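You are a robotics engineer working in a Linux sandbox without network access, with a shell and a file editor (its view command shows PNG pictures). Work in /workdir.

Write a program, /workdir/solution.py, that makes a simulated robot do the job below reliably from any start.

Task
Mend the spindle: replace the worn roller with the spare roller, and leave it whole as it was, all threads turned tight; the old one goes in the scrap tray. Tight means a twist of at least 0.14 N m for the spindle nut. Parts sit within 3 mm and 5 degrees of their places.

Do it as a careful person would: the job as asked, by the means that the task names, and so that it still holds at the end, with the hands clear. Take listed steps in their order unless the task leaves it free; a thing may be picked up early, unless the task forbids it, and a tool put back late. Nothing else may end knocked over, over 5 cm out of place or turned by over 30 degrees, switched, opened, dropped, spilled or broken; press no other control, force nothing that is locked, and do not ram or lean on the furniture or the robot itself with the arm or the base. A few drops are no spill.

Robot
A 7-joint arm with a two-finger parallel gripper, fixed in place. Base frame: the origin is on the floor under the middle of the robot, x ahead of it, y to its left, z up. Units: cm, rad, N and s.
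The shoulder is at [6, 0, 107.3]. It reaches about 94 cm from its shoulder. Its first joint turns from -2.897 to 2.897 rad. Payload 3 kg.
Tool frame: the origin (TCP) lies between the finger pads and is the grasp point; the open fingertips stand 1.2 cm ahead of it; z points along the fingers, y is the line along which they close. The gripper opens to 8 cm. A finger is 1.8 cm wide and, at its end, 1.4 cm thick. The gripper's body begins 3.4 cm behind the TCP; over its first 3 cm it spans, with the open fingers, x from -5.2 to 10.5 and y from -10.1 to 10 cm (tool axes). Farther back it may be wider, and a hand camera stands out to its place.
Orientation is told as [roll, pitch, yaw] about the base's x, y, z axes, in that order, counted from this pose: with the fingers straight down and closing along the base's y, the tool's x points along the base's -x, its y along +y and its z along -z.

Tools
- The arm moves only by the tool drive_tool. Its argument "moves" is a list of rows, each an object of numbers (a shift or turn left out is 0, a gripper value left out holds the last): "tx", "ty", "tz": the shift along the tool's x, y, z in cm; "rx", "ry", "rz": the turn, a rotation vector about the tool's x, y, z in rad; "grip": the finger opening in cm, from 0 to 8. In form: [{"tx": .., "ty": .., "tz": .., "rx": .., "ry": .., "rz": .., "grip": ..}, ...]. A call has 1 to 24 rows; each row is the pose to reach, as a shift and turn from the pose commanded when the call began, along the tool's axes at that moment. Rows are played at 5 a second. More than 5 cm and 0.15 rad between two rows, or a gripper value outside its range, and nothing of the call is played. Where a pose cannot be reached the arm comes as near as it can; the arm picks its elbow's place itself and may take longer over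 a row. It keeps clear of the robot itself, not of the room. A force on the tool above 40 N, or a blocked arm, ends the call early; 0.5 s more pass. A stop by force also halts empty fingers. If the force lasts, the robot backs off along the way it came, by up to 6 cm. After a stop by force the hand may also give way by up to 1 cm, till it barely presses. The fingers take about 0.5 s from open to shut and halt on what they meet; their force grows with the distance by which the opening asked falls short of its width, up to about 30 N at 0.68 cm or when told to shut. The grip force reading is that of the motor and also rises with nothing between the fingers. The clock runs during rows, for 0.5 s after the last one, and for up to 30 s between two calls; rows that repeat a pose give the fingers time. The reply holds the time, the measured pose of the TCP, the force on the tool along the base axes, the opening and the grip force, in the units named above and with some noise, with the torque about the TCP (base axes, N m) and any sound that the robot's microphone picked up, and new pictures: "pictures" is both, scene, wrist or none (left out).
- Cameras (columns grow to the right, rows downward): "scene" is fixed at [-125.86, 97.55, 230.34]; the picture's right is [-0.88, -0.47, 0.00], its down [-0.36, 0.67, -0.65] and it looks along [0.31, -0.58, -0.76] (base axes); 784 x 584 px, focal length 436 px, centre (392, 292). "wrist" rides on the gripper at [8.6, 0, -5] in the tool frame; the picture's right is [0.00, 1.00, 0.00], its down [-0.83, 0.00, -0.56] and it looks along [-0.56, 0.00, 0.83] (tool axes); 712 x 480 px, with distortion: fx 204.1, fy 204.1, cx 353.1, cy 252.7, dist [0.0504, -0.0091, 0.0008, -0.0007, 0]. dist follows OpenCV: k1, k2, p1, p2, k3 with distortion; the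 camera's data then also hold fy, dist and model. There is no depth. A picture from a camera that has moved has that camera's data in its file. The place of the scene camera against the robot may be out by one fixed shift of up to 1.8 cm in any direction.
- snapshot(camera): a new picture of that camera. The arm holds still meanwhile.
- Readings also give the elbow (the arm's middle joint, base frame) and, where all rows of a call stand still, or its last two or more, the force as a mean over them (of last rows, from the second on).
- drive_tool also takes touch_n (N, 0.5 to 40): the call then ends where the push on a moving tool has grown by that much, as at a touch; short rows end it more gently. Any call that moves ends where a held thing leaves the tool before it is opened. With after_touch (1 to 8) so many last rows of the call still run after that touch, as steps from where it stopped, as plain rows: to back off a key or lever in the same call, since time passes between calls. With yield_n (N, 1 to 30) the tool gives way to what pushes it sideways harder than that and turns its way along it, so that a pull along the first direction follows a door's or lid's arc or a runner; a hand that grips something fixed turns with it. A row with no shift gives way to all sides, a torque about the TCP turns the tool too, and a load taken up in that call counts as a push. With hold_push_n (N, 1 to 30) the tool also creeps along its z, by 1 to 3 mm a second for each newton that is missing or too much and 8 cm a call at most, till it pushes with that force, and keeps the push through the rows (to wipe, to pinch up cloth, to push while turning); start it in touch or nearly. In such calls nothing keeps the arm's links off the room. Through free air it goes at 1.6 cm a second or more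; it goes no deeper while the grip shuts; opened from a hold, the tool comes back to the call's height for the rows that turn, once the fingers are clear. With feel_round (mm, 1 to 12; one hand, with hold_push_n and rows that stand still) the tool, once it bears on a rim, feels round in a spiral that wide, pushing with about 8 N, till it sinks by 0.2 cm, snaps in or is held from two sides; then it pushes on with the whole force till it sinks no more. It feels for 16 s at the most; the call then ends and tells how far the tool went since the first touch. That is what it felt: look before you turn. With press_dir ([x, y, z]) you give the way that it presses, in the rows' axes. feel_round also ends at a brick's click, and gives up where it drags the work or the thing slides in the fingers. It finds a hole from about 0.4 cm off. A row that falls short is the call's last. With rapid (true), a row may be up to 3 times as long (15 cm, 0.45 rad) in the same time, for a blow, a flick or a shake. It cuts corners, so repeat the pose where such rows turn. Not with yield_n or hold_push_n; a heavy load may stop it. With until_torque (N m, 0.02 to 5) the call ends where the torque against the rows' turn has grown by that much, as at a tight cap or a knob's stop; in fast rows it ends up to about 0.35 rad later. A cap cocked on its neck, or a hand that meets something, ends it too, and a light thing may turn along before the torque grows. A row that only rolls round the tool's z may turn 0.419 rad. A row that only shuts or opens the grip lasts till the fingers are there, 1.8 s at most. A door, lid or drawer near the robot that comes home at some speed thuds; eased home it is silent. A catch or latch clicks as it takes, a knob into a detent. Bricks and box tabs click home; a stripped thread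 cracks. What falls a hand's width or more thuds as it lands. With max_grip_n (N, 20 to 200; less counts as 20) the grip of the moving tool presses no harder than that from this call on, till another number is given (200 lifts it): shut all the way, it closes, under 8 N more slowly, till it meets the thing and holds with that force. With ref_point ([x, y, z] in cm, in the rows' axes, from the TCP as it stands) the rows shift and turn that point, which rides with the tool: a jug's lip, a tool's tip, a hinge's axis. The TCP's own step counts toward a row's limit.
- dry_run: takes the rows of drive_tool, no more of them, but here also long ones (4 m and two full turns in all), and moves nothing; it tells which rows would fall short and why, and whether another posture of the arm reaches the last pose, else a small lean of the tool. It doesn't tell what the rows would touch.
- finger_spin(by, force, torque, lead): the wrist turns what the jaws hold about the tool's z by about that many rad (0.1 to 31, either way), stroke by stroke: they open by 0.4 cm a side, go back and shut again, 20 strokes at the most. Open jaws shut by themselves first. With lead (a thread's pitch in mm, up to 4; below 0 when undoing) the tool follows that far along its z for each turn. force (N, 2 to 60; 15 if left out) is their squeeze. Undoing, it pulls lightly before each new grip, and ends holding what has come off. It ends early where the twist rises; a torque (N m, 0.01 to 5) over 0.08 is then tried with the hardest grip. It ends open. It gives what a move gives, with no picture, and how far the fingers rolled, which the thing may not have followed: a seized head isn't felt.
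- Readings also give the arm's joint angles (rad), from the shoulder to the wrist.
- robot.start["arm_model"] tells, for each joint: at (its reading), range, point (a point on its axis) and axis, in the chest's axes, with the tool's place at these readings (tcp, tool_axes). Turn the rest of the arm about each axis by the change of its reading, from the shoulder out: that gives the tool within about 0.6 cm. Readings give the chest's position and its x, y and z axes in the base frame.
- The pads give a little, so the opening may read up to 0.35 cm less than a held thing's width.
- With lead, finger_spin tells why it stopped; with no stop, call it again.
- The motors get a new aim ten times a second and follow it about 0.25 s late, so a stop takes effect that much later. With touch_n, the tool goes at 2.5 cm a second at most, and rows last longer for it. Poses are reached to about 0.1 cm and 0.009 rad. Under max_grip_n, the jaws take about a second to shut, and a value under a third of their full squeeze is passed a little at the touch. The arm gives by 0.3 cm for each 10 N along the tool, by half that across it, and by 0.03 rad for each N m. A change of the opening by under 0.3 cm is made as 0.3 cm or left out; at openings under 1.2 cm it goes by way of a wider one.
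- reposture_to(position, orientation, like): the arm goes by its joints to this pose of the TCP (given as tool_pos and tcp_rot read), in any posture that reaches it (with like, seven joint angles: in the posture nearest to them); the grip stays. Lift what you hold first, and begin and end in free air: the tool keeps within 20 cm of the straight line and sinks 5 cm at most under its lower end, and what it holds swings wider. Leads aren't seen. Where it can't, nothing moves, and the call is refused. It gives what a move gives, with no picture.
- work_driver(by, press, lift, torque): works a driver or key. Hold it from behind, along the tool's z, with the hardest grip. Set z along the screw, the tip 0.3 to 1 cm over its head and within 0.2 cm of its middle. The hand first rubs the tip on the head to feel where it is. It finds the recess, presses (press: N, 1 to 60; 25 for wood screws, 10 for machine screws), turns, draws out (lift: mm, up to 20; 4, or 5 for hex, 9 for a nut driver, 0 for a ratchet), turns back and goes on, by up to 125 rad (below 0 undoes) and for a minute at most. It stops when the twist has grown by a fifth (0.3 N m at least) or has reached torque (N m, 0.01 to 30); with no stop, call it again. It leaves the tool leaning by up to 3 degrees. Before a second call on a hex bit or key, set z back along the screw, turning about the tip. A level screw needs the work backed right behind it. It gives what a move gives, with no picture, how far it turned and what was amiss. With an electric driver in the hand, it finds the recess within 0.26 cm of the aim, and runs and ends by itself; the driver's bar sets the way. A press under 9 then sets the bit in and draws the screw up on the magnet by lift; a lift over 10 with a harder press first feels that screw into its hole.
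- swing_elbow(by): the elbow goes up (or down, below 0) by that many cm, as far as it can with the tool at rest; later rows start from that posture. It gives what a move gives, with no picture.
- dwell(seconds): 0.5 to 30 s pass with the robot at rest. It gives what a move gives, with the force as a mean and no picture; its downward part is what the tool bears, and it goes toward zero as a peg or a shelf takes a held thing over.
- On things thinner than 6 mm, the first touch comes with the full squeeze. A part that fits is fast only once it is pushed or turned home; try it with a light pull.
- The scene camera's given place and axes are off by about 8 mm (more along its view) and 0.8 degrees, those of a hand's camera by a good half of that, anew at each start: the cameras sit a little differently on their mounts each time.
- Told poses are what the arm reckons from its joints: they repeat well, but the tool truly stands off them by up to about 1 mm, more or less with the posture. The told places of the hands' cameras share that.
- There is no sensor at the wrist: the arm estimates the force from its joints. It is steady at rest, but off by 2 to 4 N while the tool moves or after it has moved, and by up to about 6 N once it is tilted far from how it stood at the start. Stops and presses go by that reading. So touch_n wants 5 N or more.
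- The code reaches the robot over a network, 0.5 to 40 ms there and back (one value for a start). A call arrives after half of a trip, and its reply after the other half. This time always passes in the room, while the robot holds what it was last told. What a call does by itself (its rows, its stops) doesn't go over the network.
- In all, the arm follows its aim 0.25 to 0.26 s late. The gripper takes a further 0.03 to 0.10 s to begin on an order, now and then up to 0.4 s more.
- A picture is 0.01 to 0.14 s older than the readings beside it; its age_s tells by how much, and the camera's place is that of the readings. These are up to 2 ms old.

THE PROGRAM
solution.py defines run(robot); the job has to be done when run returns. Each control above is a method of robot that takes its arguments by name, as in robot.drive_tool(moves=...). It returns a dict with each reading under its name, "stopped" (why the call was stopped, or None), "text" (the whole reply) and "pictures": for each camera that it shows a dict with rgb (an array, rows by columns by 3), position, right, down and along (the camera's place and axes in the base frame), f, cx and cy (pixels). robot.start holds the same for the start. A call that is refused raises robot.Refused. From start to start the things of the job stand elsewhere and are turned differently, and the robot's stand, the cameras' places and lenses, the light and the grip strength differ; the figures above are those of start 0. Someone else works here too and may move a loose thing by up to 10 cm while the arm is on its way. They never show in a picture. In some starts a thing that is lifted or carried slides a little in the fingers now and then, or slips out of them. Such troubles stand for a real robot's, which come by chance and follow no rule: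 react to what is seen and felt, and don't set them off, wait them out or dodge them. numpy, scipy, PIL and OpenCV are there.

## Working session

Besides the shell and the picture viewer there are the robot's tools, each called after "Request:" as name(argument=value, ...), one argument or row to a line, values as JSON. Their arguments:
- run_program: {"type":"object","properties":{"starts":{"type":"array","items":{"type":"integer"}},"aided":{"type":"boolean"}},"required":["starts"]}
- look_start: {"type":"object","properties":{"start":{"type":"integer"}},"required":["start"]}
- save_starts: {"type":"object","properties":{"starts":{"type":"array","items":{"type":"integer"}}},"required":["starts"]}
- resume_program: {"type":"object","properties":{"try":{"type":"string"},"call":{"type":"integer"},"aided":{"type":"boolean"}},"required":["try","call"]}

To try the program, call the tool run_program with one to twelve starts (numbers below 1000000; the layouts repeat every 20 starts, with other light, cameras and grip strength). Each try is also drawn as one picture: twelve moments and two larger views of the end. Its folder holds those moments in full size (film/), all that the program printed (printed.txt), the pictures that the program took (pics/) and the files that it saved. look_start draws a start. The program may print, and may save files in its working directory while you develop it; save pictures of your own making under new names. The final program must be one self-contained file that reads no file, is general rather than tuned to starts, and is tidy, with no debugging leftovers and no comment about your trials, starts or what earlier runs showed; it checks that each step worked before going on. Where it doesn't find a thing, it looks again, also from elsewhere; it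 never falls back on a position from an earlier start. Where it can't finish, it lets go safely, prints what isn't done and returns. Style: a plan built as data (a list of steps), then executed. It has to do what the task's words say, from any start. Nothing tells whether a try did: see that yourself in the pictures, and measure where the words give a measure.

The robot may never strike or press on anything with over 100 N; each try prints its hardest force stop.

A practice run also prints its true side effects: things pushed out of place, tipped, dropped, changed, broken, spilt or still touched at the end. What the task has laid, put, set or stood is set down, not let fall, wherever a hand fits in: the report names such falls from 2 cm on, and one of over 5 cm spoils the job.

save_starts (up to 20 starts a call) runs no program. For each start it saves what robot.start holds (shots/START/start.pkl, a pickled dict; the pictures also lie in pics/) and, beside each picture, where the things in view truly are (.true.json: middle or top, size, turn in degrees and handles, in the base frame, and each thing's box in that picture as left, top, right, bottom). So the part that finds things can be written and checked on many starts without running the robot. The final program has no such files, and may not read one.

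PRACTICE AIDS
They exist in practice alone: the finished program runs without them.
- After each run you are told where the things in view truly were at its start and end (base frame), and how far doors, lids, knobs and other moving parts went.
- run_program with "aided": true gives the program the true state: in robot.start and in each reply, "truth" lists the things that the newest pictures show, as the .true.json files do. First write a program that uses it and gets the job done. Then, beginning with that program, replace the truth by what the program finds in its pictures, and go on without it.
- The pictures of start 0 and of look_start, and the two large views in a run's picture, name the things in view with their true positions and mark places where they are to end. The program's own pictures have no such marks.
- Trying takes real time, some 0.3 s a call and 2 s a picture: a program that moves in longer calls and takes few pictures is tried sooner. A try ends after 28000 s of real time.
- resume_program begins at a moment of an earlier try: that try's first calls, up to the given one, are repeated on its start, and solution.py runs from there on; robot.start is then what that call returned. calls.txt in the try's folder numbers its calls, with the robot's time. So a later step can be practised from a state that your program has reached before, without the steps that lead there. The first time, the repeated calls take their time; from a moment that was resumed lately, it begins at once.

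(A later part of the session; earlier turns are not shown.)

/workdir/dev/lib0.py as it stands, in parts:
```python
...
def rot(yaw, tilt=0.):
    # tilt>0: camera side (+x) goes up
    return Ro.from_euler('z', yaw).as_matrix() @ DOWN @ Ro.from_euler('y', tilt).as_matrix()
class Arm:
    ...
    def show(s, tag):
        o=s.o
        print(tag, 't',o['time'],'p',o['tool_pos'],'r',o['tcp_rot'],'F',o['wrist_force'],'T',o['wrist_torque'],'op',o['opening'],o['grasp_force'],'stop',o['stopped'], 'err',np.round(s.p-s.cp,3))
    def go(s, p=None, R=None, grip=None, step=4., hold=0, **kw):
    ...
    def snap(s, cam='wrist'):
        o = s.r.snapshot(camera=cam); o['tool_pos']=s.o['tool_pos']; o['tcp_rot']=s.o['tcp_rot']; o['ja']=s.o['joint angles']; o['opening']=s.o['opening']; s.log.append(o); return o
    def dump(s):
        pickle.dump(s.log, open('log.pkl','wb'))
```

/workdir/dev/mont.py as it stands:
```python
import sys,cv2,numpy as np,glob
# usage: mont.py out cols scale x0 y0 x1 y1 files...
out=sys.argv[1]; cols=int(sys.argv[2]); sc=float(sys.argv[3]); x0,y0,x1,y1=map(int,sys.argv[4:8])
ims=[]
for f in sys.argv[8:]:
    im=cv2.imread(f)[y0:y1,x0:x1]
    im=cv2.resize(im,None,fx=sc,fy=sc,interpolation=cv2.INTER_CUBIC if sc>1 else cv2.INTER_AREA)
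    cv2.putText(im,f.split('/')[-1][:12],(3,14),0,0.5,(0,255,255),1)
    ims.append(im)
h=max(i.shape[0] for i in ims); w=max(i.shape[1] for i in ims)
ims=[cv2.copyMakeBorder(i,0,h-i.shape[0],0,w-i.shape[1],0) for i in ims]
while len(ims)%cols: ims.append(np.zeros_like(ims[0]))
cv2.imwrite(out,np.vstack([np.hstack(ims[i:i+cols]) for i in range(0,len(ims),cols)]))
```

View /tmp/m.png

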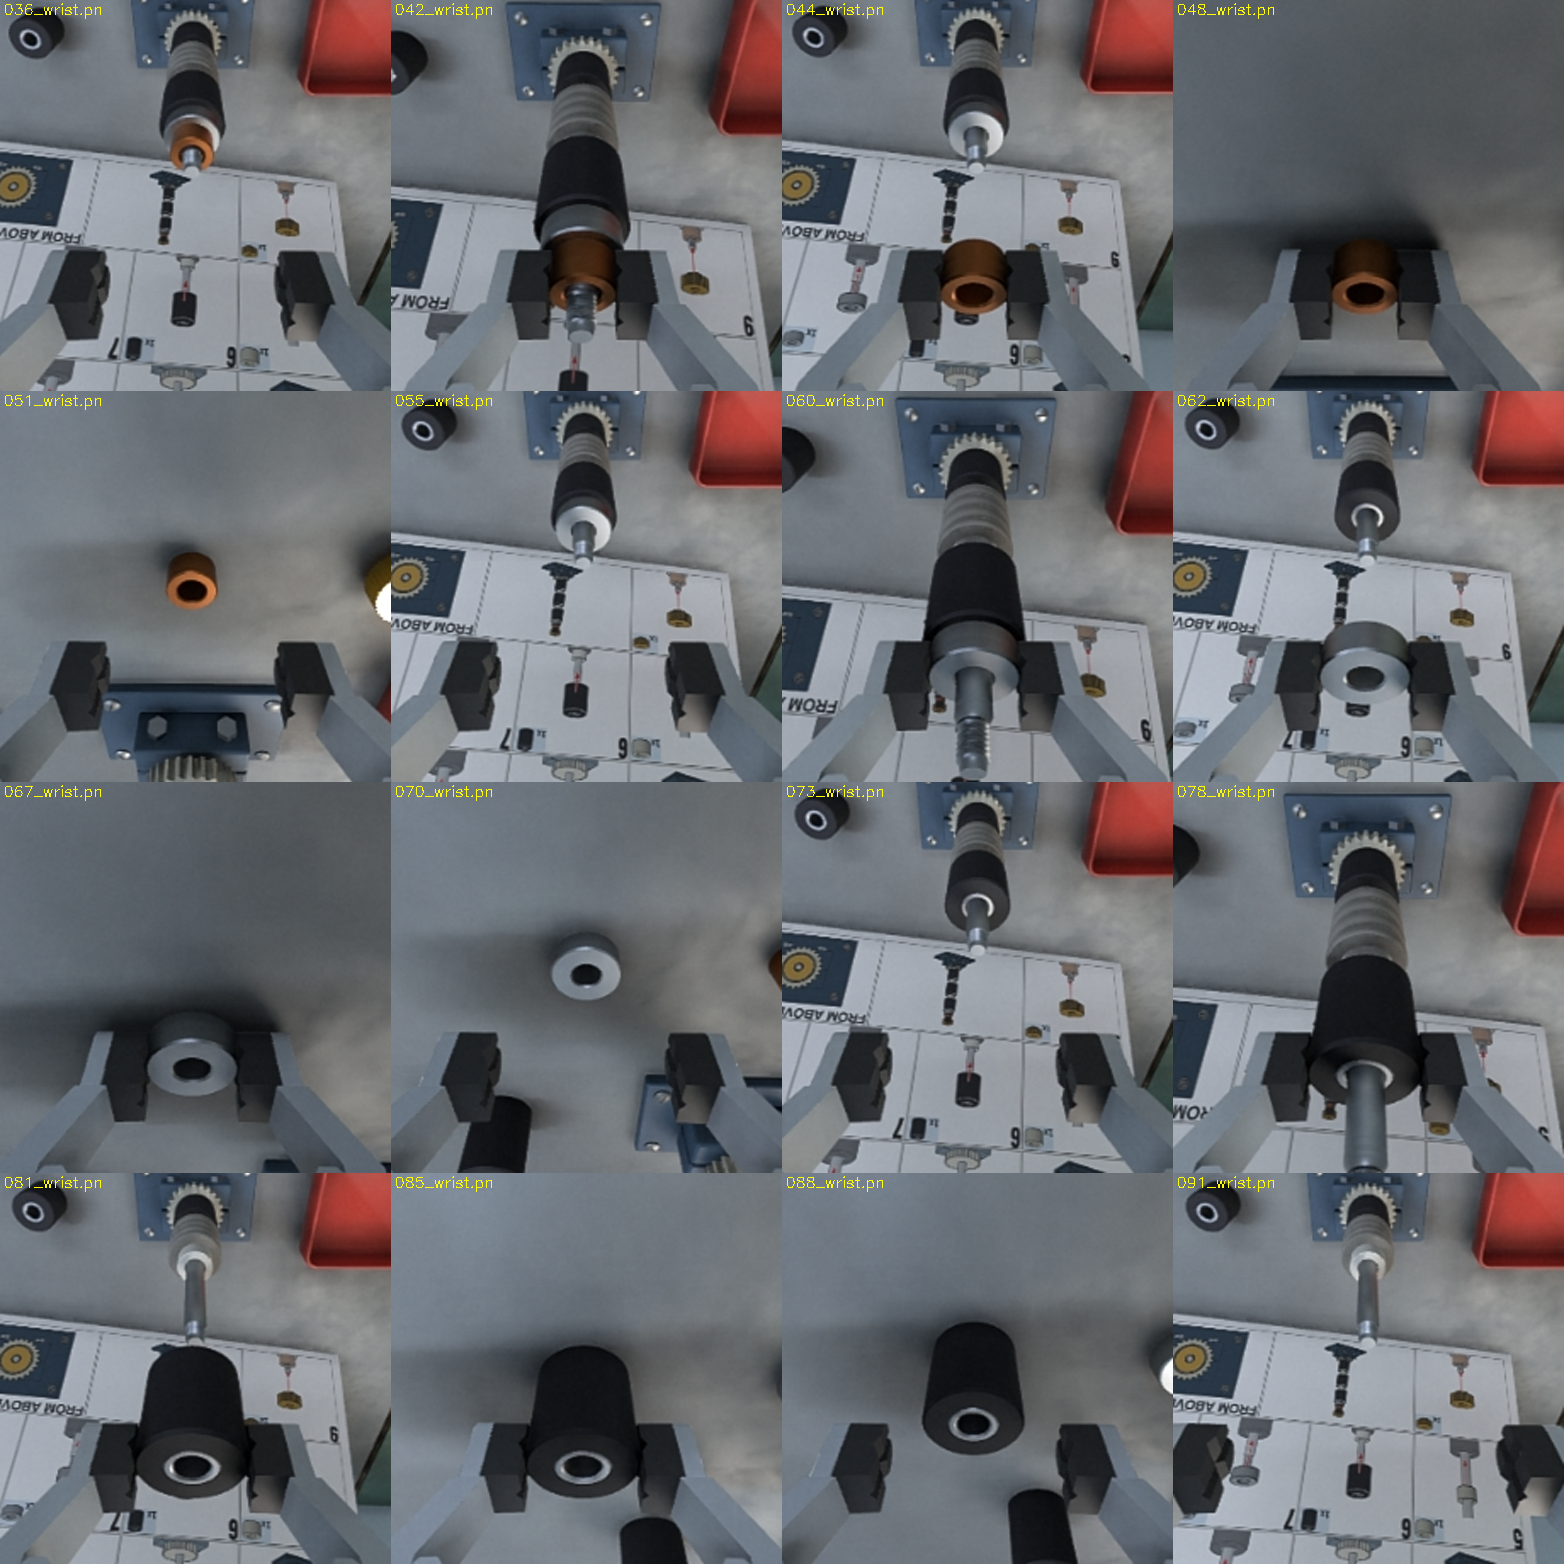

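```bash
cd /workdir; cat > dev/e3.py <<'EOF'
def run(robot):
    a = Arm(robot)
    n = np.array([42.6,35.5,0]); yaw = np.pi/4
    ex=np.array([.7071,-.7071,0]); ey=np.array([.7071,.7071,0]); ez=np.array([0,0,1.])
    W=lambda x,y,z: n+x*ex+y*ey+z*ez
    Y=yaw+np.pi-0.3
    a.go(W(0,0,102), rot(2.2)); a.go(R=rot(Y)); 
    RT=rot(Y,np.pi/4); print(RT)
    a.go(R=RT); print(a.o['joint angles'])
    off=RT@np.array([-0.9,0,1.2])
    C=lambda x,y,z: W(x,y,z)-off
    def fine(p):
        a.go(p, step=1.5)
        for i in range(2):
            if np.linalg.norm(p-a.p)<0.04: break
            a.go(a.cp+(p-a.p))
        a.show('fine')
    def take(x,y,z,g):
        a.go(C(x,y,96),grip=g); a.snap(); a.go(C(x,y,z+2)); a.snap(); fine(C(x,y,z)); a.go(grip=0,hold=2); a.show('take'); a.snap(); print(a.o['joint angles'])
        a.go(C(x,y,98),step=1); a.show('up'); a.snap()
    def put(x,y,z,g):
        a.go(C(x,y,98)); a.go(C(x,y,z+1)); a.go(C(x,y,z-0.5),step=0.2,touch_n=5); a.show('put'); print(a.p+off, a.o['joint angles']); a.snap()
        a.go(grip=g,hold=1); a.go(C(x,y,z+2)); a.snap(); a.go(C(x,y,98))
    def thread(z,g,dx=0,dy=0,hang=0.15):
        a.go(C(0,0,98)); fine(C(dx,dy,93.7+hang)); a.snap()
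        a.go(C(dx,dy,91+hang),step=0.25,touch_n=6); a.show('thread'); print(a.p+off); a.snap()
        a.go(C(0,0,z-0.4),step=0.4,touch_n=6); a.show('seat'); print(a.p+off); a.snap()
        a.go(grip=g,hold=1); a.go(C(0,0,98)); a.snap()
    take(0,0,85.75,4)
    put(-17,-16,74.15,4)
    take(0,0,84.0,5)
    a.go(C(-15,0,98)); a.go(C(-15,0,80),rot(Y,0.62)); a.go(C(-15,0,75.5),step=0.3,touch_n=5); a.show('tray'); a.go(grip=5,hold=1); a.go(C(-15,0,82)); a.snap(); a.go(C(-15,0,98),RT)
    a.dump()
    # the parked roller at (16,-11) stands in for the spare here
    take(16,-11,75.8,5)
    thread(84.0,5,0.15,0,1.8)
    take(-17,-16,74.15,4)
    thread(85.75,4,0,0.2)
    R=rot(yaw); a.go(W(0,0,102),rot(Y)); a.go(R=rot(2.2)); a.go(R=R)
    off=np.zeros(3)
    take(12.6,0,77.5,5); thread(90.3,5,0.0,0.25,3.5)
    take(8,-11,75.35,4.5); thread(91.55,4.5,0.3,0,1.35)
    take(0,-11,75.35,4); thread(92.55,4,0,0,1.35)
    take(-8,-11,75.35,4.5)
    fine(W(0,0,95.2)); a.snap(); a.go(W(0,0,94),step=0.1,touch_n=5); a.show('nut'); a.snap()
    a.dump()
EOF
cat dev/lib0.py dev/e3.py > solution.py; grep -n snapshot runs/005_start0/calls.txt | tail -3
```

```text
74:74 241.2 s snapshot
77:77 243.0 s snapshot
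80:80 246.2 s snapshot
```

Request:
resume_program(
  try="005_start0",
  call=79,
  aided=true,
)

```text
start 0: the program crashed; ended at 256 s after 8 calls; force stops 0; side effects: none; picture: runs/006_start0/film.png
truly, at the start (base frame, cm): rubber roller middle [42.6, 35.5, 79.3], turned -45.0 degrees; nylon spacer middle [42.6, 35.5, 81.6], turned -45.0 degrees; spare roller middle [51.5, 26.6, 75.7], turned -125.0 degrees; nylon spacer middle [42.6, 35.5, 86.2], turned -45.0 degrees; rubber roller middle [42.6, 35.5, 88.5], turned -45.0 degrees; steel collar middle [42.6, 35.5, 90.7], turned -45.0 degrees; bronze bush middle [42.6, 35.5, 91.8], turned -45.0 degrees; spindle nut middle [42.6, 35.5, 93.1], turned -45.0 degrees; worn roller middle [42.6, 35.5, 83.9], turned -45.0 degrees; scrap tray top [32.0, 46.1, 74.4], turned -45.0 degrees; jotter middle [59.5, 3.7, 74.8], turned -42.0 degrees
truly, at the end (base frame, cm): rubber roller middle [42.6, 35.5, 79.3], turned -45.0 degrees; spare roller middle [51.5, 26.6, 75.7], turned -125.0 degrees; nylon spacer middle [42.6, 35.5, 86.2], turned -45.0 degrees; rubber roller middle [46.1, 16.4, 75.7], turned -45.0 degrees; bronze bush middle [34.8, 27.7, 74.6], turned -45.0 degrees; spindle nut middle [29.2, 33.3, 74.7], turned 135.0 degrees; worn roller middle [42.6, 35.5, 83.9], turned -45.0 degrees; scrap tray top [32.0, 46.1, 74.4], turned -45.0 degrees; scrap tray middle [32.0, 46.1, 75.5], turned -45.0 degrees; leaflet middle [63.4, 47.7, 87.3], turned -53.0 degrees; diary middle [67.9, 12.0, 74.8], turned -47.0 degrees; jotter middle [59.5, 3.7, 74.8], turned -42.0 degrees; planner middle [76.2, 20.4, 74.8], turned -41.0 degrees
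truly, parts that move: brown mailer left inner wall turns from 90 (shut) to 0 (open) degrees: 0 at the start, 0 to 0 on the way, 0 at the end; brown mailer left wall top turns from 90 (shut) to 0 (open) degrees: 0 at the start, 0 to 0 on the way, 0 at the end; brown mailer left outer wall turns from 90 (shut) to 0 (open) degrees: -0 at the start, -0 to -0 on the way, -0 at the end
[[ 0.62542835  0.46656057  0.62542835]
 [ 0.32990814 -0.88448925  0.32990814]
 [ 0.70710678  0.         -0.70710678]]
[-0.283, -0.307, 1.169, 2.735, 0.269, -0.195, -2.937]
Traceback (most recent call last):
  File "solution.py", line 69, in run
    take(0,0,85.75,4)
    ~~~~^^^^^^^^^^^^^
  File "solution.py", line 59, in take
    a.go(C(x,y,96),grip=g); a.snap(); a.go(C(x,y,z+2)); a.snap(); fine(C(x,y,z)); a.go(grip=0,hold=2); a.show('take'); a.snap(); print(a.o['joint angles'])
                                                                  ~~~~^^^^^^^^^^
  File "solution.py", line 53, in fine
    a.go(p, step=1.5)
    ~~~~^^^^^^^^^^^^^
  File "solution.py", line 33, in go
    if 'out of reach' in o['text']: s.dump(); raise RuntimeError(o['text'])
                                              ^^^^^^^^^^^^^^^^^^^^^^^^^^^^^
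RuntimeError: time: 256.0
tool_pos: [42.44, 35.38, 89.23]
tcp_rot: [-0.003, 0.785, -2.658]
wrist_force: [0.6, 1.4, -0.2]
wrist_torque: [0.03, -0.1, 0.0]
opening: 4.02
grasp_force: 0.1
joint angles: [-1.333, -0.492, 2.192, 2.716, 0.002, -0.574, -2.564]
elbow: [8.0, 20.21, 132.88]
out of reach, approached as far as the arm can: row 1 (row 1: joint 6 at its end (1 is at the shoulder); short by 0.9 cm and 0.0 rad)
joints allow a turn about the tool's z of: [4.887, -1.222]
chest position: [-0.01, -0.01, 107.31]
chest axes: [[1.0, 0.0, 0.0], [0.0, 1.0, 0.0], [0.0, 0.0, 1.0]]
```

```bash
cd /workdir; sed 's/stopped in row/ROW/; s/: the force on the tool changed.*got//' runs/006_start0/printed.txt | cut -c1-200 | head -70
```

```text
[[ 0.62542835  0.46656057  0.62542835]
 [ 0.32990814 -0.88448925  0.32990814]
 [ 0.70710678  0.         -0.70710678]]
[-0.283, -0.307, 1.169, 2.735, 0.269, -0.195, -2.937]
Traceback (most recent call last):
  File "solution.py", line 69, in run
    take(0,0,85.75,4)
    ~~~~^^^^^^^^^^^^^
  File "solution.py", line 59, in take
    a.go(C(x,y,96),grip=g); a.snap(); a.go(C(x,y,z+2)); a.snap(); fine(C(x,y,z)); a.go(grip=0,hold=2); a.show('take'); a.snap(); print(a.o['joint angles'])
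                                                                  ~~~~^^^^^^^^^^
  File "solution.py", line 53, in fine
    a.go(p, step=1.5)
    ~~~~^^^^^^^^^^^^^
  File "solution.py", line 33, in go
    if 'out of reach' in o['text']: s.dump(); raise RuntimeError(o['text'])
                                              ^^^^^^^^^^^^^^^^^^^^^^^^^^^^^
RuntimeError: time: 256.0
tool_pos: [42.44, 35.38, 89.23]
tcp_rot: [-0.003, 0.785, -2.658]
wrist_force: [0.6, 1.4, -0.2]
wrist_torque: [0.03, -0.1, 0.0]
opening: 4.02
grasp_force: 0.1
joint angles: [-1.333, -0.492, 2.192, 2.716, 0.002, -0.574, -2.564]
elbow: [8.0, 20.21, 132.88]
out of reach, approached as far as the arm can: row 1 (row 1: joint 6 at its end (1 is at the shoulder); short by 0.9 cm and 0.0 rad)
joints allow a turn about the tool's z of: [4.887, -1.222]
chest position: [-0.01, -0.01, 107.31]
chest axes: [[1.0, 0.0, 0.0], [0.0, 1.0, 0.0], [0.0, 0.0, 1.0]]
```

```bash
cd /workdir; cat > dev/kin.py <<'EOF'
import numpy as np, pickle
from scipy.spatial.transform import Rotation as Ro
DOWN = np.diag([-1., 1., -1.])
def rv(w): return Ro.from_rotvec(w).as_matrix()
def rot(head, tilt=0.):
    return rv([0,0,head+np.pi]) @ DOWN @ rv([0,tilt,0])
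class Kin:
    def __init__(s, st):
        m=st['arm_model']; c=np.array(st['chest position'])
        s.q0=np.array(m['at']); s.lo,s.hi=np.array(m['range']).T
        s.pt=np.array(m['point'])+c; s.ax=np.array(m['axis']); s.ax/=np.linalg.norm(s.ax,axis=1)[:,None]
        s.tcp=np.array(m['tcp'])+c; s.R0=np.array(m['tool_axes']).T
    def fk(s,q):
        R=np.eye(3); t=np.zeros(3); P=[];A=[]
        for i in range(7):
            p=R@s.pt[i]+t; a=R@s.ax[i]; P.append(p);A.append(a)
            Q=rv(a*(q[i]-s.q0[i])); R=Q@R; t=Q@(t-p)+p
        return R@s.tcp+t,R@s.R0,np.array(P),np.array(A)
    def ik(s,q,p,R,q3=None):
        q=np.array(q,float)
        for it in range(60):
            t,M,P,A=s.fk(q)
            e=np.r_[(p-t)/30,Ro.from_matrix(R@M.T).as_rotvec()]
            if np.abs(e).max()<1e-3: return q
            J=np.vstack([np.cross(A,t-P).T/30,A.T])
            if q3 is not None: J[:,2]=0
            d=J.T@np.linalg.solve(J@J.T+1e-3*np.eye(6),e)
            q+=d*min(1,0.3/np.abs(d).max())
        return None
if __name__=='__main__':
    st=pickle.load(open('shots/0/start.pkl','rb')); K=Kin(st)
    for f in ['005','006']:
        L=pickle.load(open(f'runs/{f}_start0/log.pkl','rb'))
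        for o in L[::25]+L[-1:]:
            if 'joint angles' in o:
                t,M,_,_=K.fk(o['joint angles']); print(np.round(t-o['tool_pos'],2),np.round(Ro.from_matrix(M@(Ro.from_euler('xyz',o['tcp_rot']).as_matrix()@DOWN).T).as_rotvec(),3),o['joint angles'])
    for z in (76,99):
      print('z',z,'margin(limiting joint) by psi',list(range(-120,61,15)))
      for d in (35,40,45,50,55,60,65,70,75,80,85):
        row=[]
        for psi in range(-120,61,15):
            p=np.array([6+d,0,z]); h=np.radians(psi)
            q=K.ik([0,0,0,2,0,1,-np.pi-h],np.array([56,0,100.]),rot(h,0),0)
            for f in np.linspace(0.25,1,4):
                if q is not None: q=K.ik(q,np.array([56,0,100.])*(1-f)+f*p,rot(h,f*np.pi/4),0)
            if q is None: row.append('   --   '); continue
            m=np.minimum(q-K.lo,K.hi-q); row.append('%5.2f(%d)'%(m.min(),m.argmin()+1))
        print(d,' '.join(row))
EOF
python3 dev/kin.py
```

```text
[-0.09 -0.02 -0.04] [0.    0.002 0.002] [0.236, -0.173, 0.538, 2.498, 0.112, 0.799, -3.416]
[ 0.02 -0.04  0.01] [ 0.001  0.001 -0.002] [-0.051, 0.347, 0.653, 2.649, -0.785, 0.298, 0.55]
[ 0.06 -0.1  -0.01] [-0.001  0.001 -0.002] [-0.278, 0.309, 1.031, 2.342, -0.428, 0.686, 0.286]
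[-0.01 -0.07 -0.01] [-0.     0.001 -0.001] [-1.047, -0.239, 1.836, 2.428, 0.367, 0.684, -0.279]
[-0.04 -0.01 -0.01] [-0.001 -0.     0.002] [-1.316, -0.422, 2.072, 2.208, 0.525, 0.796, -0.379]
[ 0.04 -0.01  0.07] [ 0.002 -0.002  0.001] [-1.536, -0.745, 2.227, 1.902, 0.763, 0.89, -0.485]
[-0.01  0.03 -0.03] [-0.001 -0.    -0.   ] [-0.789, -0.321, 1.524, 2.295, 0.415, 0.902, -0.319]
[ 0.04 -0.04  0.03] [0.002 0.001 0.001] [-0.742, -0.152, 1.497, 2.3, 0.199, 0.864, -0.162]
[-0.01 -0.03 -0.01] [0. 0. 0.] [-1.333, -0.492, 2.192, 2.716, 0.002, -0.574, -2.564]
z 76 margin(limiting joint) by psi [-120, -105, -90, -75, -60, -45, -30, -15, 0, 15, 30, 45, 60]
35  0.59(4)  0.52(4)  0.46(4)  0.39(4)  0.34(4)  0.30(4)  0.26(4)  0.07(5) -0.83(6) -2.62(7) -2.59(7) -2.55(7) -2.50(7)
40  0.75(4)  0.67(4)  0.59(4)  0.52(4)  0.47(4)  0.42(4)  0.40(4)  0.08(5) -0.67(6) -2.57(7) -2.51(7) -2.45(7) -2.40(7)
45  0.91(4)  0.82(4)  0.73(4)  0.66(4)  0.60(4)  0.56(4)  0.47(5)  0.10(5) -0.53(6) -2.53(7) -2.43(7) -2.36(7) -2.30(7)
50  1.03(2)  0.99(4)  0.89(4)  0.80(4)  0.74(4)  0.70(4)  0.53(5)  0.14(5) -0.40(6) -2.47(7) -2.34(7) -2.25(7) -2.19(7)
55  0.92(2)  0.98(2)  1.04(2)  0.95(4)  0.88(4)  0.84(4)  0.60(5)  0.19(5) -0.28(6) -2.40(7) -2.23(7) -2.14(7) -2.08(7)
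60  0.80(2)  0.88(2)  0.94(2)  1.00(2)  1.04(2)  1.00(4)  0.70(5)  0.26(5) -0.16(6) -2.30(7) -2.11(7) -2.02(7) -1.97(7)
65  0.64(2)  0.74(2)  0.83(2)  0.90(2)  0.94(2)  0.97(2)  0.82(5)  0.38(5) -0.04(6) -2.16(7) -1.96(7) -1.88(7) -1.85(7)
70  0.31(2)  0.56(2)  0.69(2)  0.78(2)  0.84(2)  0.87(2)  0.88(2)  0.57(5)  0.07(6) -1.94(7) -1.78(7) -1.73(7) -1.72(7)
75    --       --     0.49(2)  0.63(2)  0.71(2)  0.75(2)  0.76(2)  0.73(6)  0.20(6) -1.64(7) -1.57(7) -1.56(7) -1.57(7)
80    --       --       --     0.38(2)  0.54(2)  0.61(2)  0.63(2)  0.60(2)  0.34(6) -1.23(7) -1.31(7) -1.36(7) -1.40(7)
85    --       --       --       --       --     0.38(2)  0.44(2)  0.43(2)  0.43(2) -0.74(7) -1.00(7) -1.11(7)    --   
z 99 margin(limiting joint) by psi [-120, -105, -90, -75, -60, -45, -30, -15, 0, 15, 30, 45, 60]
35  0.56(4)  0.46(4)  0.35(4)  0.23(4)  0.12(4)  0.03(4) -0.01(4)  0.07(4) -0.22(4) -1.51(7) -1.31(7) -1.43(7) -1.58(7)
40  0.72(4)  0.61(4)  0.49(4)  0.37(4)  0.27(4)  0.19(4)  0.17(4)  0.24(4) -0.06(4) -1.63(7) -1.44(7) -1.49(7) -1.60(7)
45  0.88(4)  0.76(4)  0.64(4)  0.52(4)  0.42(4)  0.34(4)  0.32(4)  0.39(4)  0.09(4) -1.63(7) -1.47(7) -1.51(7) -1.60(7)
50  1.07(4)  0.93(4)  0.80(4)  0.67(4)  0.57(4)  0.50(4)  0.48(4)  0.54(4)  0.20(6) -1.57(7) -1.46(7) -1.49(7) -1.57(7)
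55  1.27(4)  1.12(4)  0.97(4)  0.83(4)  0.72(4)  0.65(4)  0.63(4)  0.67(4)  0.24(6) -1.47(7) -1.41(7) -1.45(7) -1.53(7)
60  1.18(2)  1.28(2)  1.16(4)  1.01(4)  0.89(4)  0.81(4)  0.78(4)  0.69(6)  0.29(6) -1.32(7) -1.33(7) -1.40(7) -1.48(7)
65  1.00(2)  1.13(2)  1.24(2)  1.20(4)  1.07(4)  0.98(4)  0.93(6)  0.69(6)  0.36(6) -1.15(7) -1.23(7) -1.33(7) -1.42(7)
70  0.63(4)  0.94(2)  1.08(2)  1.19(2)  1.26(4)  1.16(4)  0.95(6)  0.70(6)  0.43(6) -0.94(7) -1.12(7) -1.24(7) -1.35(7)
75    --       --     0.88(2)  1.03(2)  1.13(2)  1.20(2)  0.98(6)  0.73(6)  0.51(7) -0.73(7) -0.99(7) -1.14(7) -1.26(7)
80    --       --       --     0.81(2)  0.96(2)  1.04(2)  1.02(6)  0.78(6)  0.51(7) -0.51(7) -0.84(7) -1.03(7) -1.15(7)
85    --       --       --       --     0.70(2)  0.85(2)  0.91(2)  0.86(6)  0.51(7) -0.31(7) -0.68(7) -0.89(7) -1.00(7)
```

```bash
cd /workdir; python3 - <<'EOF'
s=open('dev/e3.py').read()
s=s.replace("Y=yaw+np.pi-0.3","Y=yaw+np.pi-1.0").replace("-17,-16","5,-17")
s=s.replace("""    a.go(R=RT); print(a.o['joint angles'])
""","""    a.go(R=RT); print(a.o['joint angles'])
    def rep(like):
        o=a.take(robot.reposture_to(position=list(map(float,a.cp)),orientation=list(map(float,Ro.from_matrix(a.cR@DOWN).as_euler('xyz'))),like=like)); print(o['text']); a.show('rep')
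    rep([1.0,0.1,0,2.3,0.9,0.3,-2.8])
""")
s=s.replace("a.go(C(x,y,98),step=1); a.show('up'); a.snap()","a.go(C(x,y,98),step=1); a.show('up'); print(a.o['joint angles']); a.snap()")
s=s.replace("a.go(R=R)\n","a.go(R=R); rep([0.785,0,0,2.3,0,0.8,0])\n")
open('dev/e3.py','w').write(s)
EOF
cat dev/lib0.py dev/e3.py > solution.py
```

```text
(no output)
```

Request:
resume_program(
  try="005_start0",
  call=79,
  aided=true,
)

```text
start 0: the program ran to its end; ended at 416 s after 169 calls; force stops 0; side effects: sp nut is still touched; picture: runs/007_start0/film.png
truly, at the start (base frame, cm): rubber roller middle [42.6, 35.5, 79.3], turned -45.0 degrees; nylon spacer middle [42.6, 35.5, 81.6], turned -45.0 degrees; spare roller middle [51.5, 26.6, 75.7], turned -125.0 degrees; nylon spacer middle [42.6, 35.5, 86.2], turned -45.0 degrees; rubber roller middle [42.6, 35.5, 88.5], turned -45.0 degrees; steel collar middle [42.6, 35.5, 90.7], turned -45.0 degrees; bronze bush middle [42.6, 35.5, 91.8], turned -45.0 degrees; spindle nut middle [42.6, 35.5, 93.1], turned -45.0 degrees; worn roller middle [42.6, 35.5, 83.9], turned -45.0 degrees; scrap tray top [32.0, 46.1, 74.4], turned -45.0 degrees; jotter middle [59.5, 3.7, 74.8], turned -42.0 degrees
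truly, at the end (base frame, cm): rubber roller middle [42.6, 35.5, 79.3], turned -45.0 degrees; spare roller middle [42.5, 35.5, 88.5], turned -121.0 degrees; rubber roller middle [42.6, 35.5, 83.9], turned -55.0 degrees; steel collar middle [40.3, 21.9, 74.5], turned -40.0 degrees; bronze bush middle [42.6, 35.5, 90.8], turned -45.0 degrees; spindle nut middle [42.6, 35.5, 93.9], turned 135.0 degrees; worn roller middle [31.2, 46.2, 76.1], turned -45.0 degrees; scrap tray top [32.0, 46.1, 74.4], turned -45.0 degrees; scrap tray middle [32.0, 46.1, 75.5], turned -45.0 degrees; leaflet middle [63.4, 47.7, 87.3], turned -53.0 degrees; diary middle [67.9, 12.0, 74.8], turned -47.0 degrees; jotter middle [59.5, 3.7, 74.8], turned -42.0 degrees; planner middle [76.2, 20.4, 74.8], turned -41.0 degrees
truly, parts that move: brown mailer left inner wall turns from 90 (shut) to 0 (open) degrees: 0 at the start, 0 to 0 on the way, 0 at the end; brown mailer left wall top turns from 90 (shut) to 0 (open) degrees: 0 at the start, 0 to 0 on the way, 0 at the end; brown mailer left outer wall turns from 90 (shut) to 0 (open) degrees: -0 at the start, -0 to -0 on the way, -0 at the end; brown mailer left front ear turns from 90 (shut) to 0 (open) degrees: -0 at the start, -0 to -0 on the way, -0 at the end; brown mailer left lid wing turns from 90 (shut) to 0 (open) degrees: 0 at the start, 0 to 0 on the way, 0 at the end
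 4: the force on the tool changed by as much as was asked; the commanded pose now lies on the row's line, as far along as the tool got err [0. 0. 0.]
[42.76 35.3  94.69]
seat t 376.8 p [42.76, 35.29, 94.69] r [-0.001, 0.0, 0.785] F [0.3, -0.8, 2.0] T [0.07, -0.02, -0.06] op 0.0 22.6 stop stopped in row 2: the force on the tool changed by as much as was asked; the commanded pose now lies on the row's line, as far along as the tool got err [0. 0. 0.]
[42.76 35.29 94.69]
fine t 383.5 p [34.8, 27.69, 75.35] r [-0.001, 0.0, 0.787] F [0.3, 0.4, 1.5] T [0.17, -0.01, -0.06] op 3.98 0.0 stop None err [ 0.124 -0.006 -0.02 ]
take t 384.8 p [34.8, 27.69, 75.34] r [-0.001, 0.0, 0.787] F [0.3, 0.3, 1.5] T [0.18, -0.01, -0.06] op 1.83 30.2 stop None err [ 0.124 -0.006 -0.03 ]
[0.707, 0.384, 0.03, 2.667, -0.133, 0.093, 0.079]
up t 389.9 p [34.86, 27.72, 97.98] r [-0.001, 0.0, 0.787] F [0.5, 0.9, 1.3] T [0.05, -0.01, -0.11] op 1.83 30.2 stop None err [ 0.038 -0.002 -0.02 ]
[0.639, -0.314, 0.129, 2.663, 0.054, 0.789, -0.063]
fine t 393.4 p [42.56, 35.46, 95.03] r [-0.001, -0.002, 0.787] F [0.5, 0.3, 0.9] T [-0.01, 0.09, 0.06] op 1.83 29.5 stop None err [ 0.05 -0.02 -0.06]
thread t 396.1 p [42.59, 35.52, 92.35] r [-0.001, 0.002, 0.787] F [-4.0, -1.1, 0.7] T [0.08, 0.05, 0.22] op 1.83 30.2 stop None err [-0.01  0.02  0.  ]
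[42.59 35.52 92.35]
seat t 396.8 p [42.59, 35.5, 92.14] r [-0.001, 0.002, 0.787] F [-5.0, -0.2, 1.7] T [0.11, 0.03, 0.16] op 1.83 30.0 stop None err [-0.01  0.   -0.01]
[42.59 35.5  92.14]
fine t 403.9 p [29.16, 33.41, 75.32] r [-0.001, 0.0, 0.789] F [0.4, -0.7, -0.1] T [0.17, -0.06, -0.11] op 4.52 0.1 stop None err [ 0.125  0.014 -0.05 ]
take t 405.2 p [29.17, 33.41, 75.32] r [-0.001, 0.0, 0.789] F [0.4, -0.7, -0.1] T [0.18, -0.06, -0.11] op 2.73 29.7 stop None err [ 0.135  0.014 -0.05 ]
[0.838, 0.394, 0.07, 2.641, -0.255, 0.112, 0.368]
up t 410.3 p [29.22, 33.37, 98.02] r [0.0, 0.0, 0.789] F [-0.9, -0.4, -0.7] T [0.19, -0.12, -0.01] op 2.73 30.2 stop None err [ 0.055 -0.009  0.02 ]
[0.724, -0.302, 0.246, 2.644, 0.101, 0.792, 0.099]
fine t 413.6 p [42.62, 35.5, 95.19] r [-0.002, 0.0, 0.789] F [-0.6, -0.3, 1.4] T [0.01, -0.15, 0.13] op 2.73 29.9 stop None err [ 0.07  0.01 -0.03]
nut t 415.9 p [42.59, 35.52, 94.51] r [-0.002, 0.0, 0.789] F [-1.1, -0.4, 1.5] T [0.15, -0.17, 0.01] op 2.73 29.4 stop stopped in row 9: the force on the tool changed by as much as was asked; the commanded pose now lies on the row's line, as far along as the tool got err [0. 0. 0.]
```

```bash
cd /workdir; sed 's/stopped in row/ROW/; s/: the force on the tool changed.*got//; s/T \[[^]]*\]//' runs/007_start0/printed.txt | cut -c1-170 | head -62
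```

```text
[[ 0.69088665 -0.21295842  0.69088665]
 [-0.15058434 -0.97706126 -0.15058434]
 [ 0.70710678  0.         -0.70710678]]
[-0.478, -0.66, 1.375, 2.545, -0.173, 0.401, -1.81]
time: 253.3
tool_pos: [42.62, 35.51, 102.01]
tcp_rot: [0.002, 0.782, 2.925]
wrist_force: [0.0, 1.7, -0.5]
wrist_torque: [0.07, -0.01, -0.16]
opening: 8.0
grasp_force: 0.0
joint angles: [-0.447, -0.574, 1.33, 2.536, -0.363, 0.426, -1.674]
elbow: [-4.49, 13.92, 134.91]
chest position: [-0.01, -0.01, 107.31]
chest axes: [[1.0, 0.0, 0.0], [0.0, 1.0, 0.0], [0.0, 0.0, 1.0]]
rep t 253.3 p [42.62, 35.51, 102.01] r [0.002, 0.782, 2.925] F [0.0, 1.7, -0.5]  op 8.0 0.0 stop None err [0.02 0.01 0.01]
fine t 256.2 p [42.4, 35.53, 87.21] r [0.0, 0.784, 2.925] F [-0.1, 1.5, 1.3]  op 4.02 0.0 stop None err [ 0.007 -0.015 -0.025]
take t 257.5 p [42.4, 35.54, 87.22] r [0.0, 0.784, 2.925] F [0.1, 1.6, 1.9]  op 1.87 30.5 stop None err [ 0.007 -0.005 -0.015]
[-0.927, -0.759, 1.88, 2.541, -0.386, 0.12, -1.408]
up t 260.6 p [42.4, 35.55, 99.49] r [0.0, 0.784, 2.925] F [0.1, 1.1, -0.5]  op 1.87 29.6 stop None err [0.007 0.005 0.005]
[-0.527, -0.576, 1.421, 2.548, -0.403, 0.379, -1.604]
put t 268.4 p [33.93, 20.05, 75.63] r [0.002, 0.784, 2.925] F [0.4, 1.1, 0.5]  op 1.87 29.9 stop ROW 8 err [0. 0. 0.]
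[34.13726599 20.0048247  74.14507576] [1.009, 0.349, -0.168, 2.733, -2.039, 0.703, -0.045]
fine t 278.4 p [42.5, 35.58, 85.49] r [0.003, 0.782, 2.927] F [-0.5, 1.5, 0.3]  op 4.95 0.0 stop None err [-0.008 -0.066 -0.055]
take t 279.7 p [42.48, 35.57, 85.49] r [0.003, 0.782, 2.927] F [0.5, -0.9, 0.3]  op 3.12 30.4 stop None err [-0.028 -0.076 -0.055]
[1.072, 0.279, -0.178, 2.4, -1.471, 0.646, -0.702]
up t 283.0 p [42.27, 35.48, 99.44] r [0.003, 0.782, 2.927] F [-1.3, 0.6, -0.7]  op 3.12 30.1 stop None err [-0.123 -0.065 -0.045]
[1.056, -0.073, -0.134, 2.463, -1.182, 0.775, -1.101]
tray t 290.7 p [31.57, 46.1, 77.9] r [-0.005, 0.621, 2.925] F [0.2, 0.6, 1.4]  op 3.12 29.8 stop ROW 15 err [0. 0. 0.]
fine t 301.2 p [45.94, 16.44, 77.24] r [0.0, 0.784, 2.931] F [0.2, 1.6, -0.7]  op 5.03 0.0 stop None err [0.205 0.04  0.045]
take t 302.5 p [45.94, 16.45, 77.24] r [0.0, 0.784, 2.931] F [0.0, 1.8, -0.8]  op 3.12 29.6 stop None err [0.205 0.05  0.045]
[0.82, 0.394, -0.312, 2.541, -2.288, 0.545, -0.124]
up t 307.6 p [46.09, 16.55, 99.61] r [0.0, 0.784, 2.929] F [0.2, -0.1, 0.5]  op 3.08 30.1 stop None err [0.162 0.097 0.125]
[0.813, -0.379, -0.391, 2.765, -1.552, 0.557, -1.194]
fine t 312.2 p [42.52, 35.5, 97.01] r [0.0, 0.784, 2.931] F [0.3, 0.9, -0.2]  op 3.08 29.9 stop None err [0.214 0.023 0.075]
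thread t 314.3 p [42.5, 35.47, 95.65] r [0.0, 0.784, 2.931] F [0.9, 1.9, 1.2]  op 3.08 30.2 stop ROW 8 err [0. 0. 0.]
[42.70726599 35.4248247  94.16507576]
seat t 315.2 p [42.5, 35.5, 95.63] r [0.0, 0.784, 2.931] F [0.4, 1.3, 1.0]  op 3.08 30.1 stop ROW 2 err [0. 0. 0.]
[42.70726599 35.4548247  94.14507576]
fine t 323.3 p [33.95, 19.92, 75.61] r [-0.001, 0.784, 2.931] F [-0.7, 1.5, 0.0]  op 3.98 0.0 stop None err [ 0.067 -0.057 -0.055]
take t 324.6 p [33.95, 19.92, 75.61] r [-0.001, 0.784, 2.931] F [-0.8, 1.5, 0.0]  op 1.83 29.7 stop None err [ 0.067 -0.057 -0.055]
[0.937, 0.344, -0.106, 2.738, -2.053, 0.723, -0.054]
up t 329.9 p [33.9, 20.02, 99.47] r [0.0, 0.782, 2.93] F [0.2, 0.5, 0.2]  op 1.83 30.0 stop None err [-0.008  0.031 -0.015]
[0.951, -0.667, -0.143, 3.0, -1.246, 0.789, -1.176]
fine t 334.7 p [42.55, 35.67, 95.31] r [0.0, 0.784, 2.931] F [0.2, 1.9, -0.2]  op 1.83 30.2 stop None err [ 0.032 -0.033 -0.06 ]
thread t 336.7 p [42.55, 35.68, 93.98] r [0.0, 0.784, 2.929] F [0.0, 1.6, 0.3]  op 1.83 30.2 stop ROW 8 err [0. 0. 0.]
[42.75726599 35.6348247  92.49507576]
seat t 337.6 p [42.54, 35.66, 93.97] r [0.002, 0.784, 2.931] F [0.0, 0.4, 0.2]  op 1.83 30.0 stop ROW 2 err [0. 0. 0.]
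[42.74726599 35.6148247  92.48507576]
time: 346.8
tool_pos: [42.57, 35.53, 102.0]
tcp_rot: [-0.002, -0.004, 0.787]
wrist_force: [-0.5, -0.3, 0.4]
wrist_torque: [0.13, -0.12, -0.01]
opening: 4.06
grasp_force: 0.0
joint angles: [0.867, -0.054, -0.094, 2.274, -0.009, 0.918, -0.009]
elbow: [10.8, 4.5, 139.27]
chest position: [-0.01, -0.01, 107.31]
chest axes: [[1.0, 0.0, 0.0], [0.0, 1.0, 0.0], [0.0, 0.0, 1.0]]
rep t 346.8 p [42.57, 35.53, 102.0] r [-0.002, -0.004, 0.787] F [-0.5, -0.3, 0.4]  op 4.06 0.0 stop None err [-0.03  0.03  0.  ]
fine t 351.9 p [51.53, 26.61, 77.42] r [-0.002, 0.0, 0.787] F [0.3, 0.0, 0.5]  op 5.03 0.2 stop None err [ 0.012 -0.012 -0.03 ]
```

```bash
cd /workdir; sed 's/stopped in row/ROW/; s/: the force on the tool changed.*got//; s/T \[[^]]*\]//' runs/007_start0/printed.txt | cut -c1-150 | sed -n 63,80p; python3 - <<'EOF'
import pickle
L=pickle.load(open('runs/007_start0/log.pkl','rb'))
for o in L:
    if 'time' in o and 362<o['time']<372: print(o['time'],o['tool_pos'],o['opening'],o['stopped'],[k for k in o if k not in L[0]])
EOF
python3 dev/mont.py /tmp/m.png 5 1.4 240 170 470 400 $(ls runs/007_start0/pics/*wrist.png | head -n 46| tail -n 45 | awk 'NR<=12|| (NR>=17 && NR<=19) || (NR>=25&&NR<=26) || NR>=38')
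```

```text
take t 353.2 p [51.51, 26.6, 77.44] r [-0.002, 0.0, 0.786] F [-0.1, -0.2, 0.3]  op 3.04 29.8 stop None err [-0.008 -0.022 -0.01 ]
[0.593, 0.503, -0.056, 2.272, 0.072, 0.368, -0.307]
up t 357.9 p [51.49, 26.58, 97.96] r [-0.002, 0.002, 0.787] F [-0.8, 0.1, -0.9]  op 3.04 29.5 stop None err [-0.019 -0.011 -0.04 ]
[0.597, 0.054, -0.068, 2.255, 0.003, 0.834, -0.258]
fine t 360.0 p [42.76, 35.7, 97.21] r [-0.002, 0.002, 0.787] F [-1.0, -0.2, 1.5]  op 3.04 29.7 stop None err [-0.017  0.023  0.01 ]
thread t 361.1 p [42.77, 35.65, 96.86] r [-0.001, 0.002, 0.785] F [-1.0, -0.6, 2.1]  op 3.04 29.2 stop ROW 3 err [0. 0. 0.]
[42.77 35.65 96.86]
seat t 362.1 p [42.76, 35.65, 96.8] r [-0.001, 0.002, 0.785] F [-0.9, 0.1, 0.5]  op 3.04 30.0 stop ROW 3 err [0. 0. 0.]
[42.76 35.65 96.8 ]
fine t 369.1 p [40.47, 22.01, 75.36] r [-0.002, 0.0, 0.787] F [0.7, 0.3, 0.4]  op 4.45 0.0 stop None err [0.034 0.095 0.05 ]
take t 370.4 p [40.46, 21.99, 75.3] r [-0.002, 0.0, 0.787] F [1.0, 0.0, 0.6]  op 2.54 30.1 stop None err [ 0.024  0.075 -0.01 ]
[0.579, 0.394, -0.007, 2.639, 0.014, 0.108, -0.227]
up t 371.8 p [40.48, 21.99, 80.35] r [-0.002, -0.002, 0.787] F [-0.1, -0.2, 1.7]  op 0.0 22.8 stop ROW 6: the held thing left the tool; the commanded 
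[0.581, 0.218, -0.012, 2.683, 0.005, 0.239, -0.222]
fine t 374.6 p [42.81, 35.29, 95.02] r [-0.001, 0.0, 0.785] F [0.5, 0.1, 1.6]  op 0.0 22.7 stop None err [-0.002  0.002 -0.03 ]
thread t 375.9 p [42.76, 35.3, 94.69] r [-0.001, 0.0, 0.785] F [-0.4, -1.2, 2.9]  op 0.0 22.3 stop ROW 4 err [0. 0. 0.]
[42.76 35.3  94.69]
seat t 376.8 p [42.76, 35.29, 94.69] r [-0.001, 0.0, 0.785] F [0.3, -0.8, 2.0]  op 0.0 22.6 stop ROW 2 err [0. 0. 0.]
362.1 [42.76, 35.65, 96.8] 3.04 stopped in row 3: the force on the tool changed by as much as was asked; the commanded pose now lies on the row's line, as far along as the tool got ['stopped in row 3']
363.2 [42.77, 35.66, 96.8] 4.95 None ['mean force']
363.9 [42.62, 35.57, 97.99] 4.95 None []
365.3 [40.48, 22.1, 95.98] 4.45 None []
366.8 [40.56, 22.11, 77.3] 4.45 None []
367.7 [40.5, 22.14, 75.38] 4.45 None []
368.4 [40.5, 22.14, 75.36] 4.45 None []
369.1 [40.47, 22.01, 75.36] 4.45 None []
370.4 [40.46, 21.99, 75.3] 2.54 None ['mean force']
371.8 [40.48, 21.99, 80.35] 0.0 stopped in row 6: the held thing left the tool; the commanded pose is now the measured one ['stopped in row 6']
```

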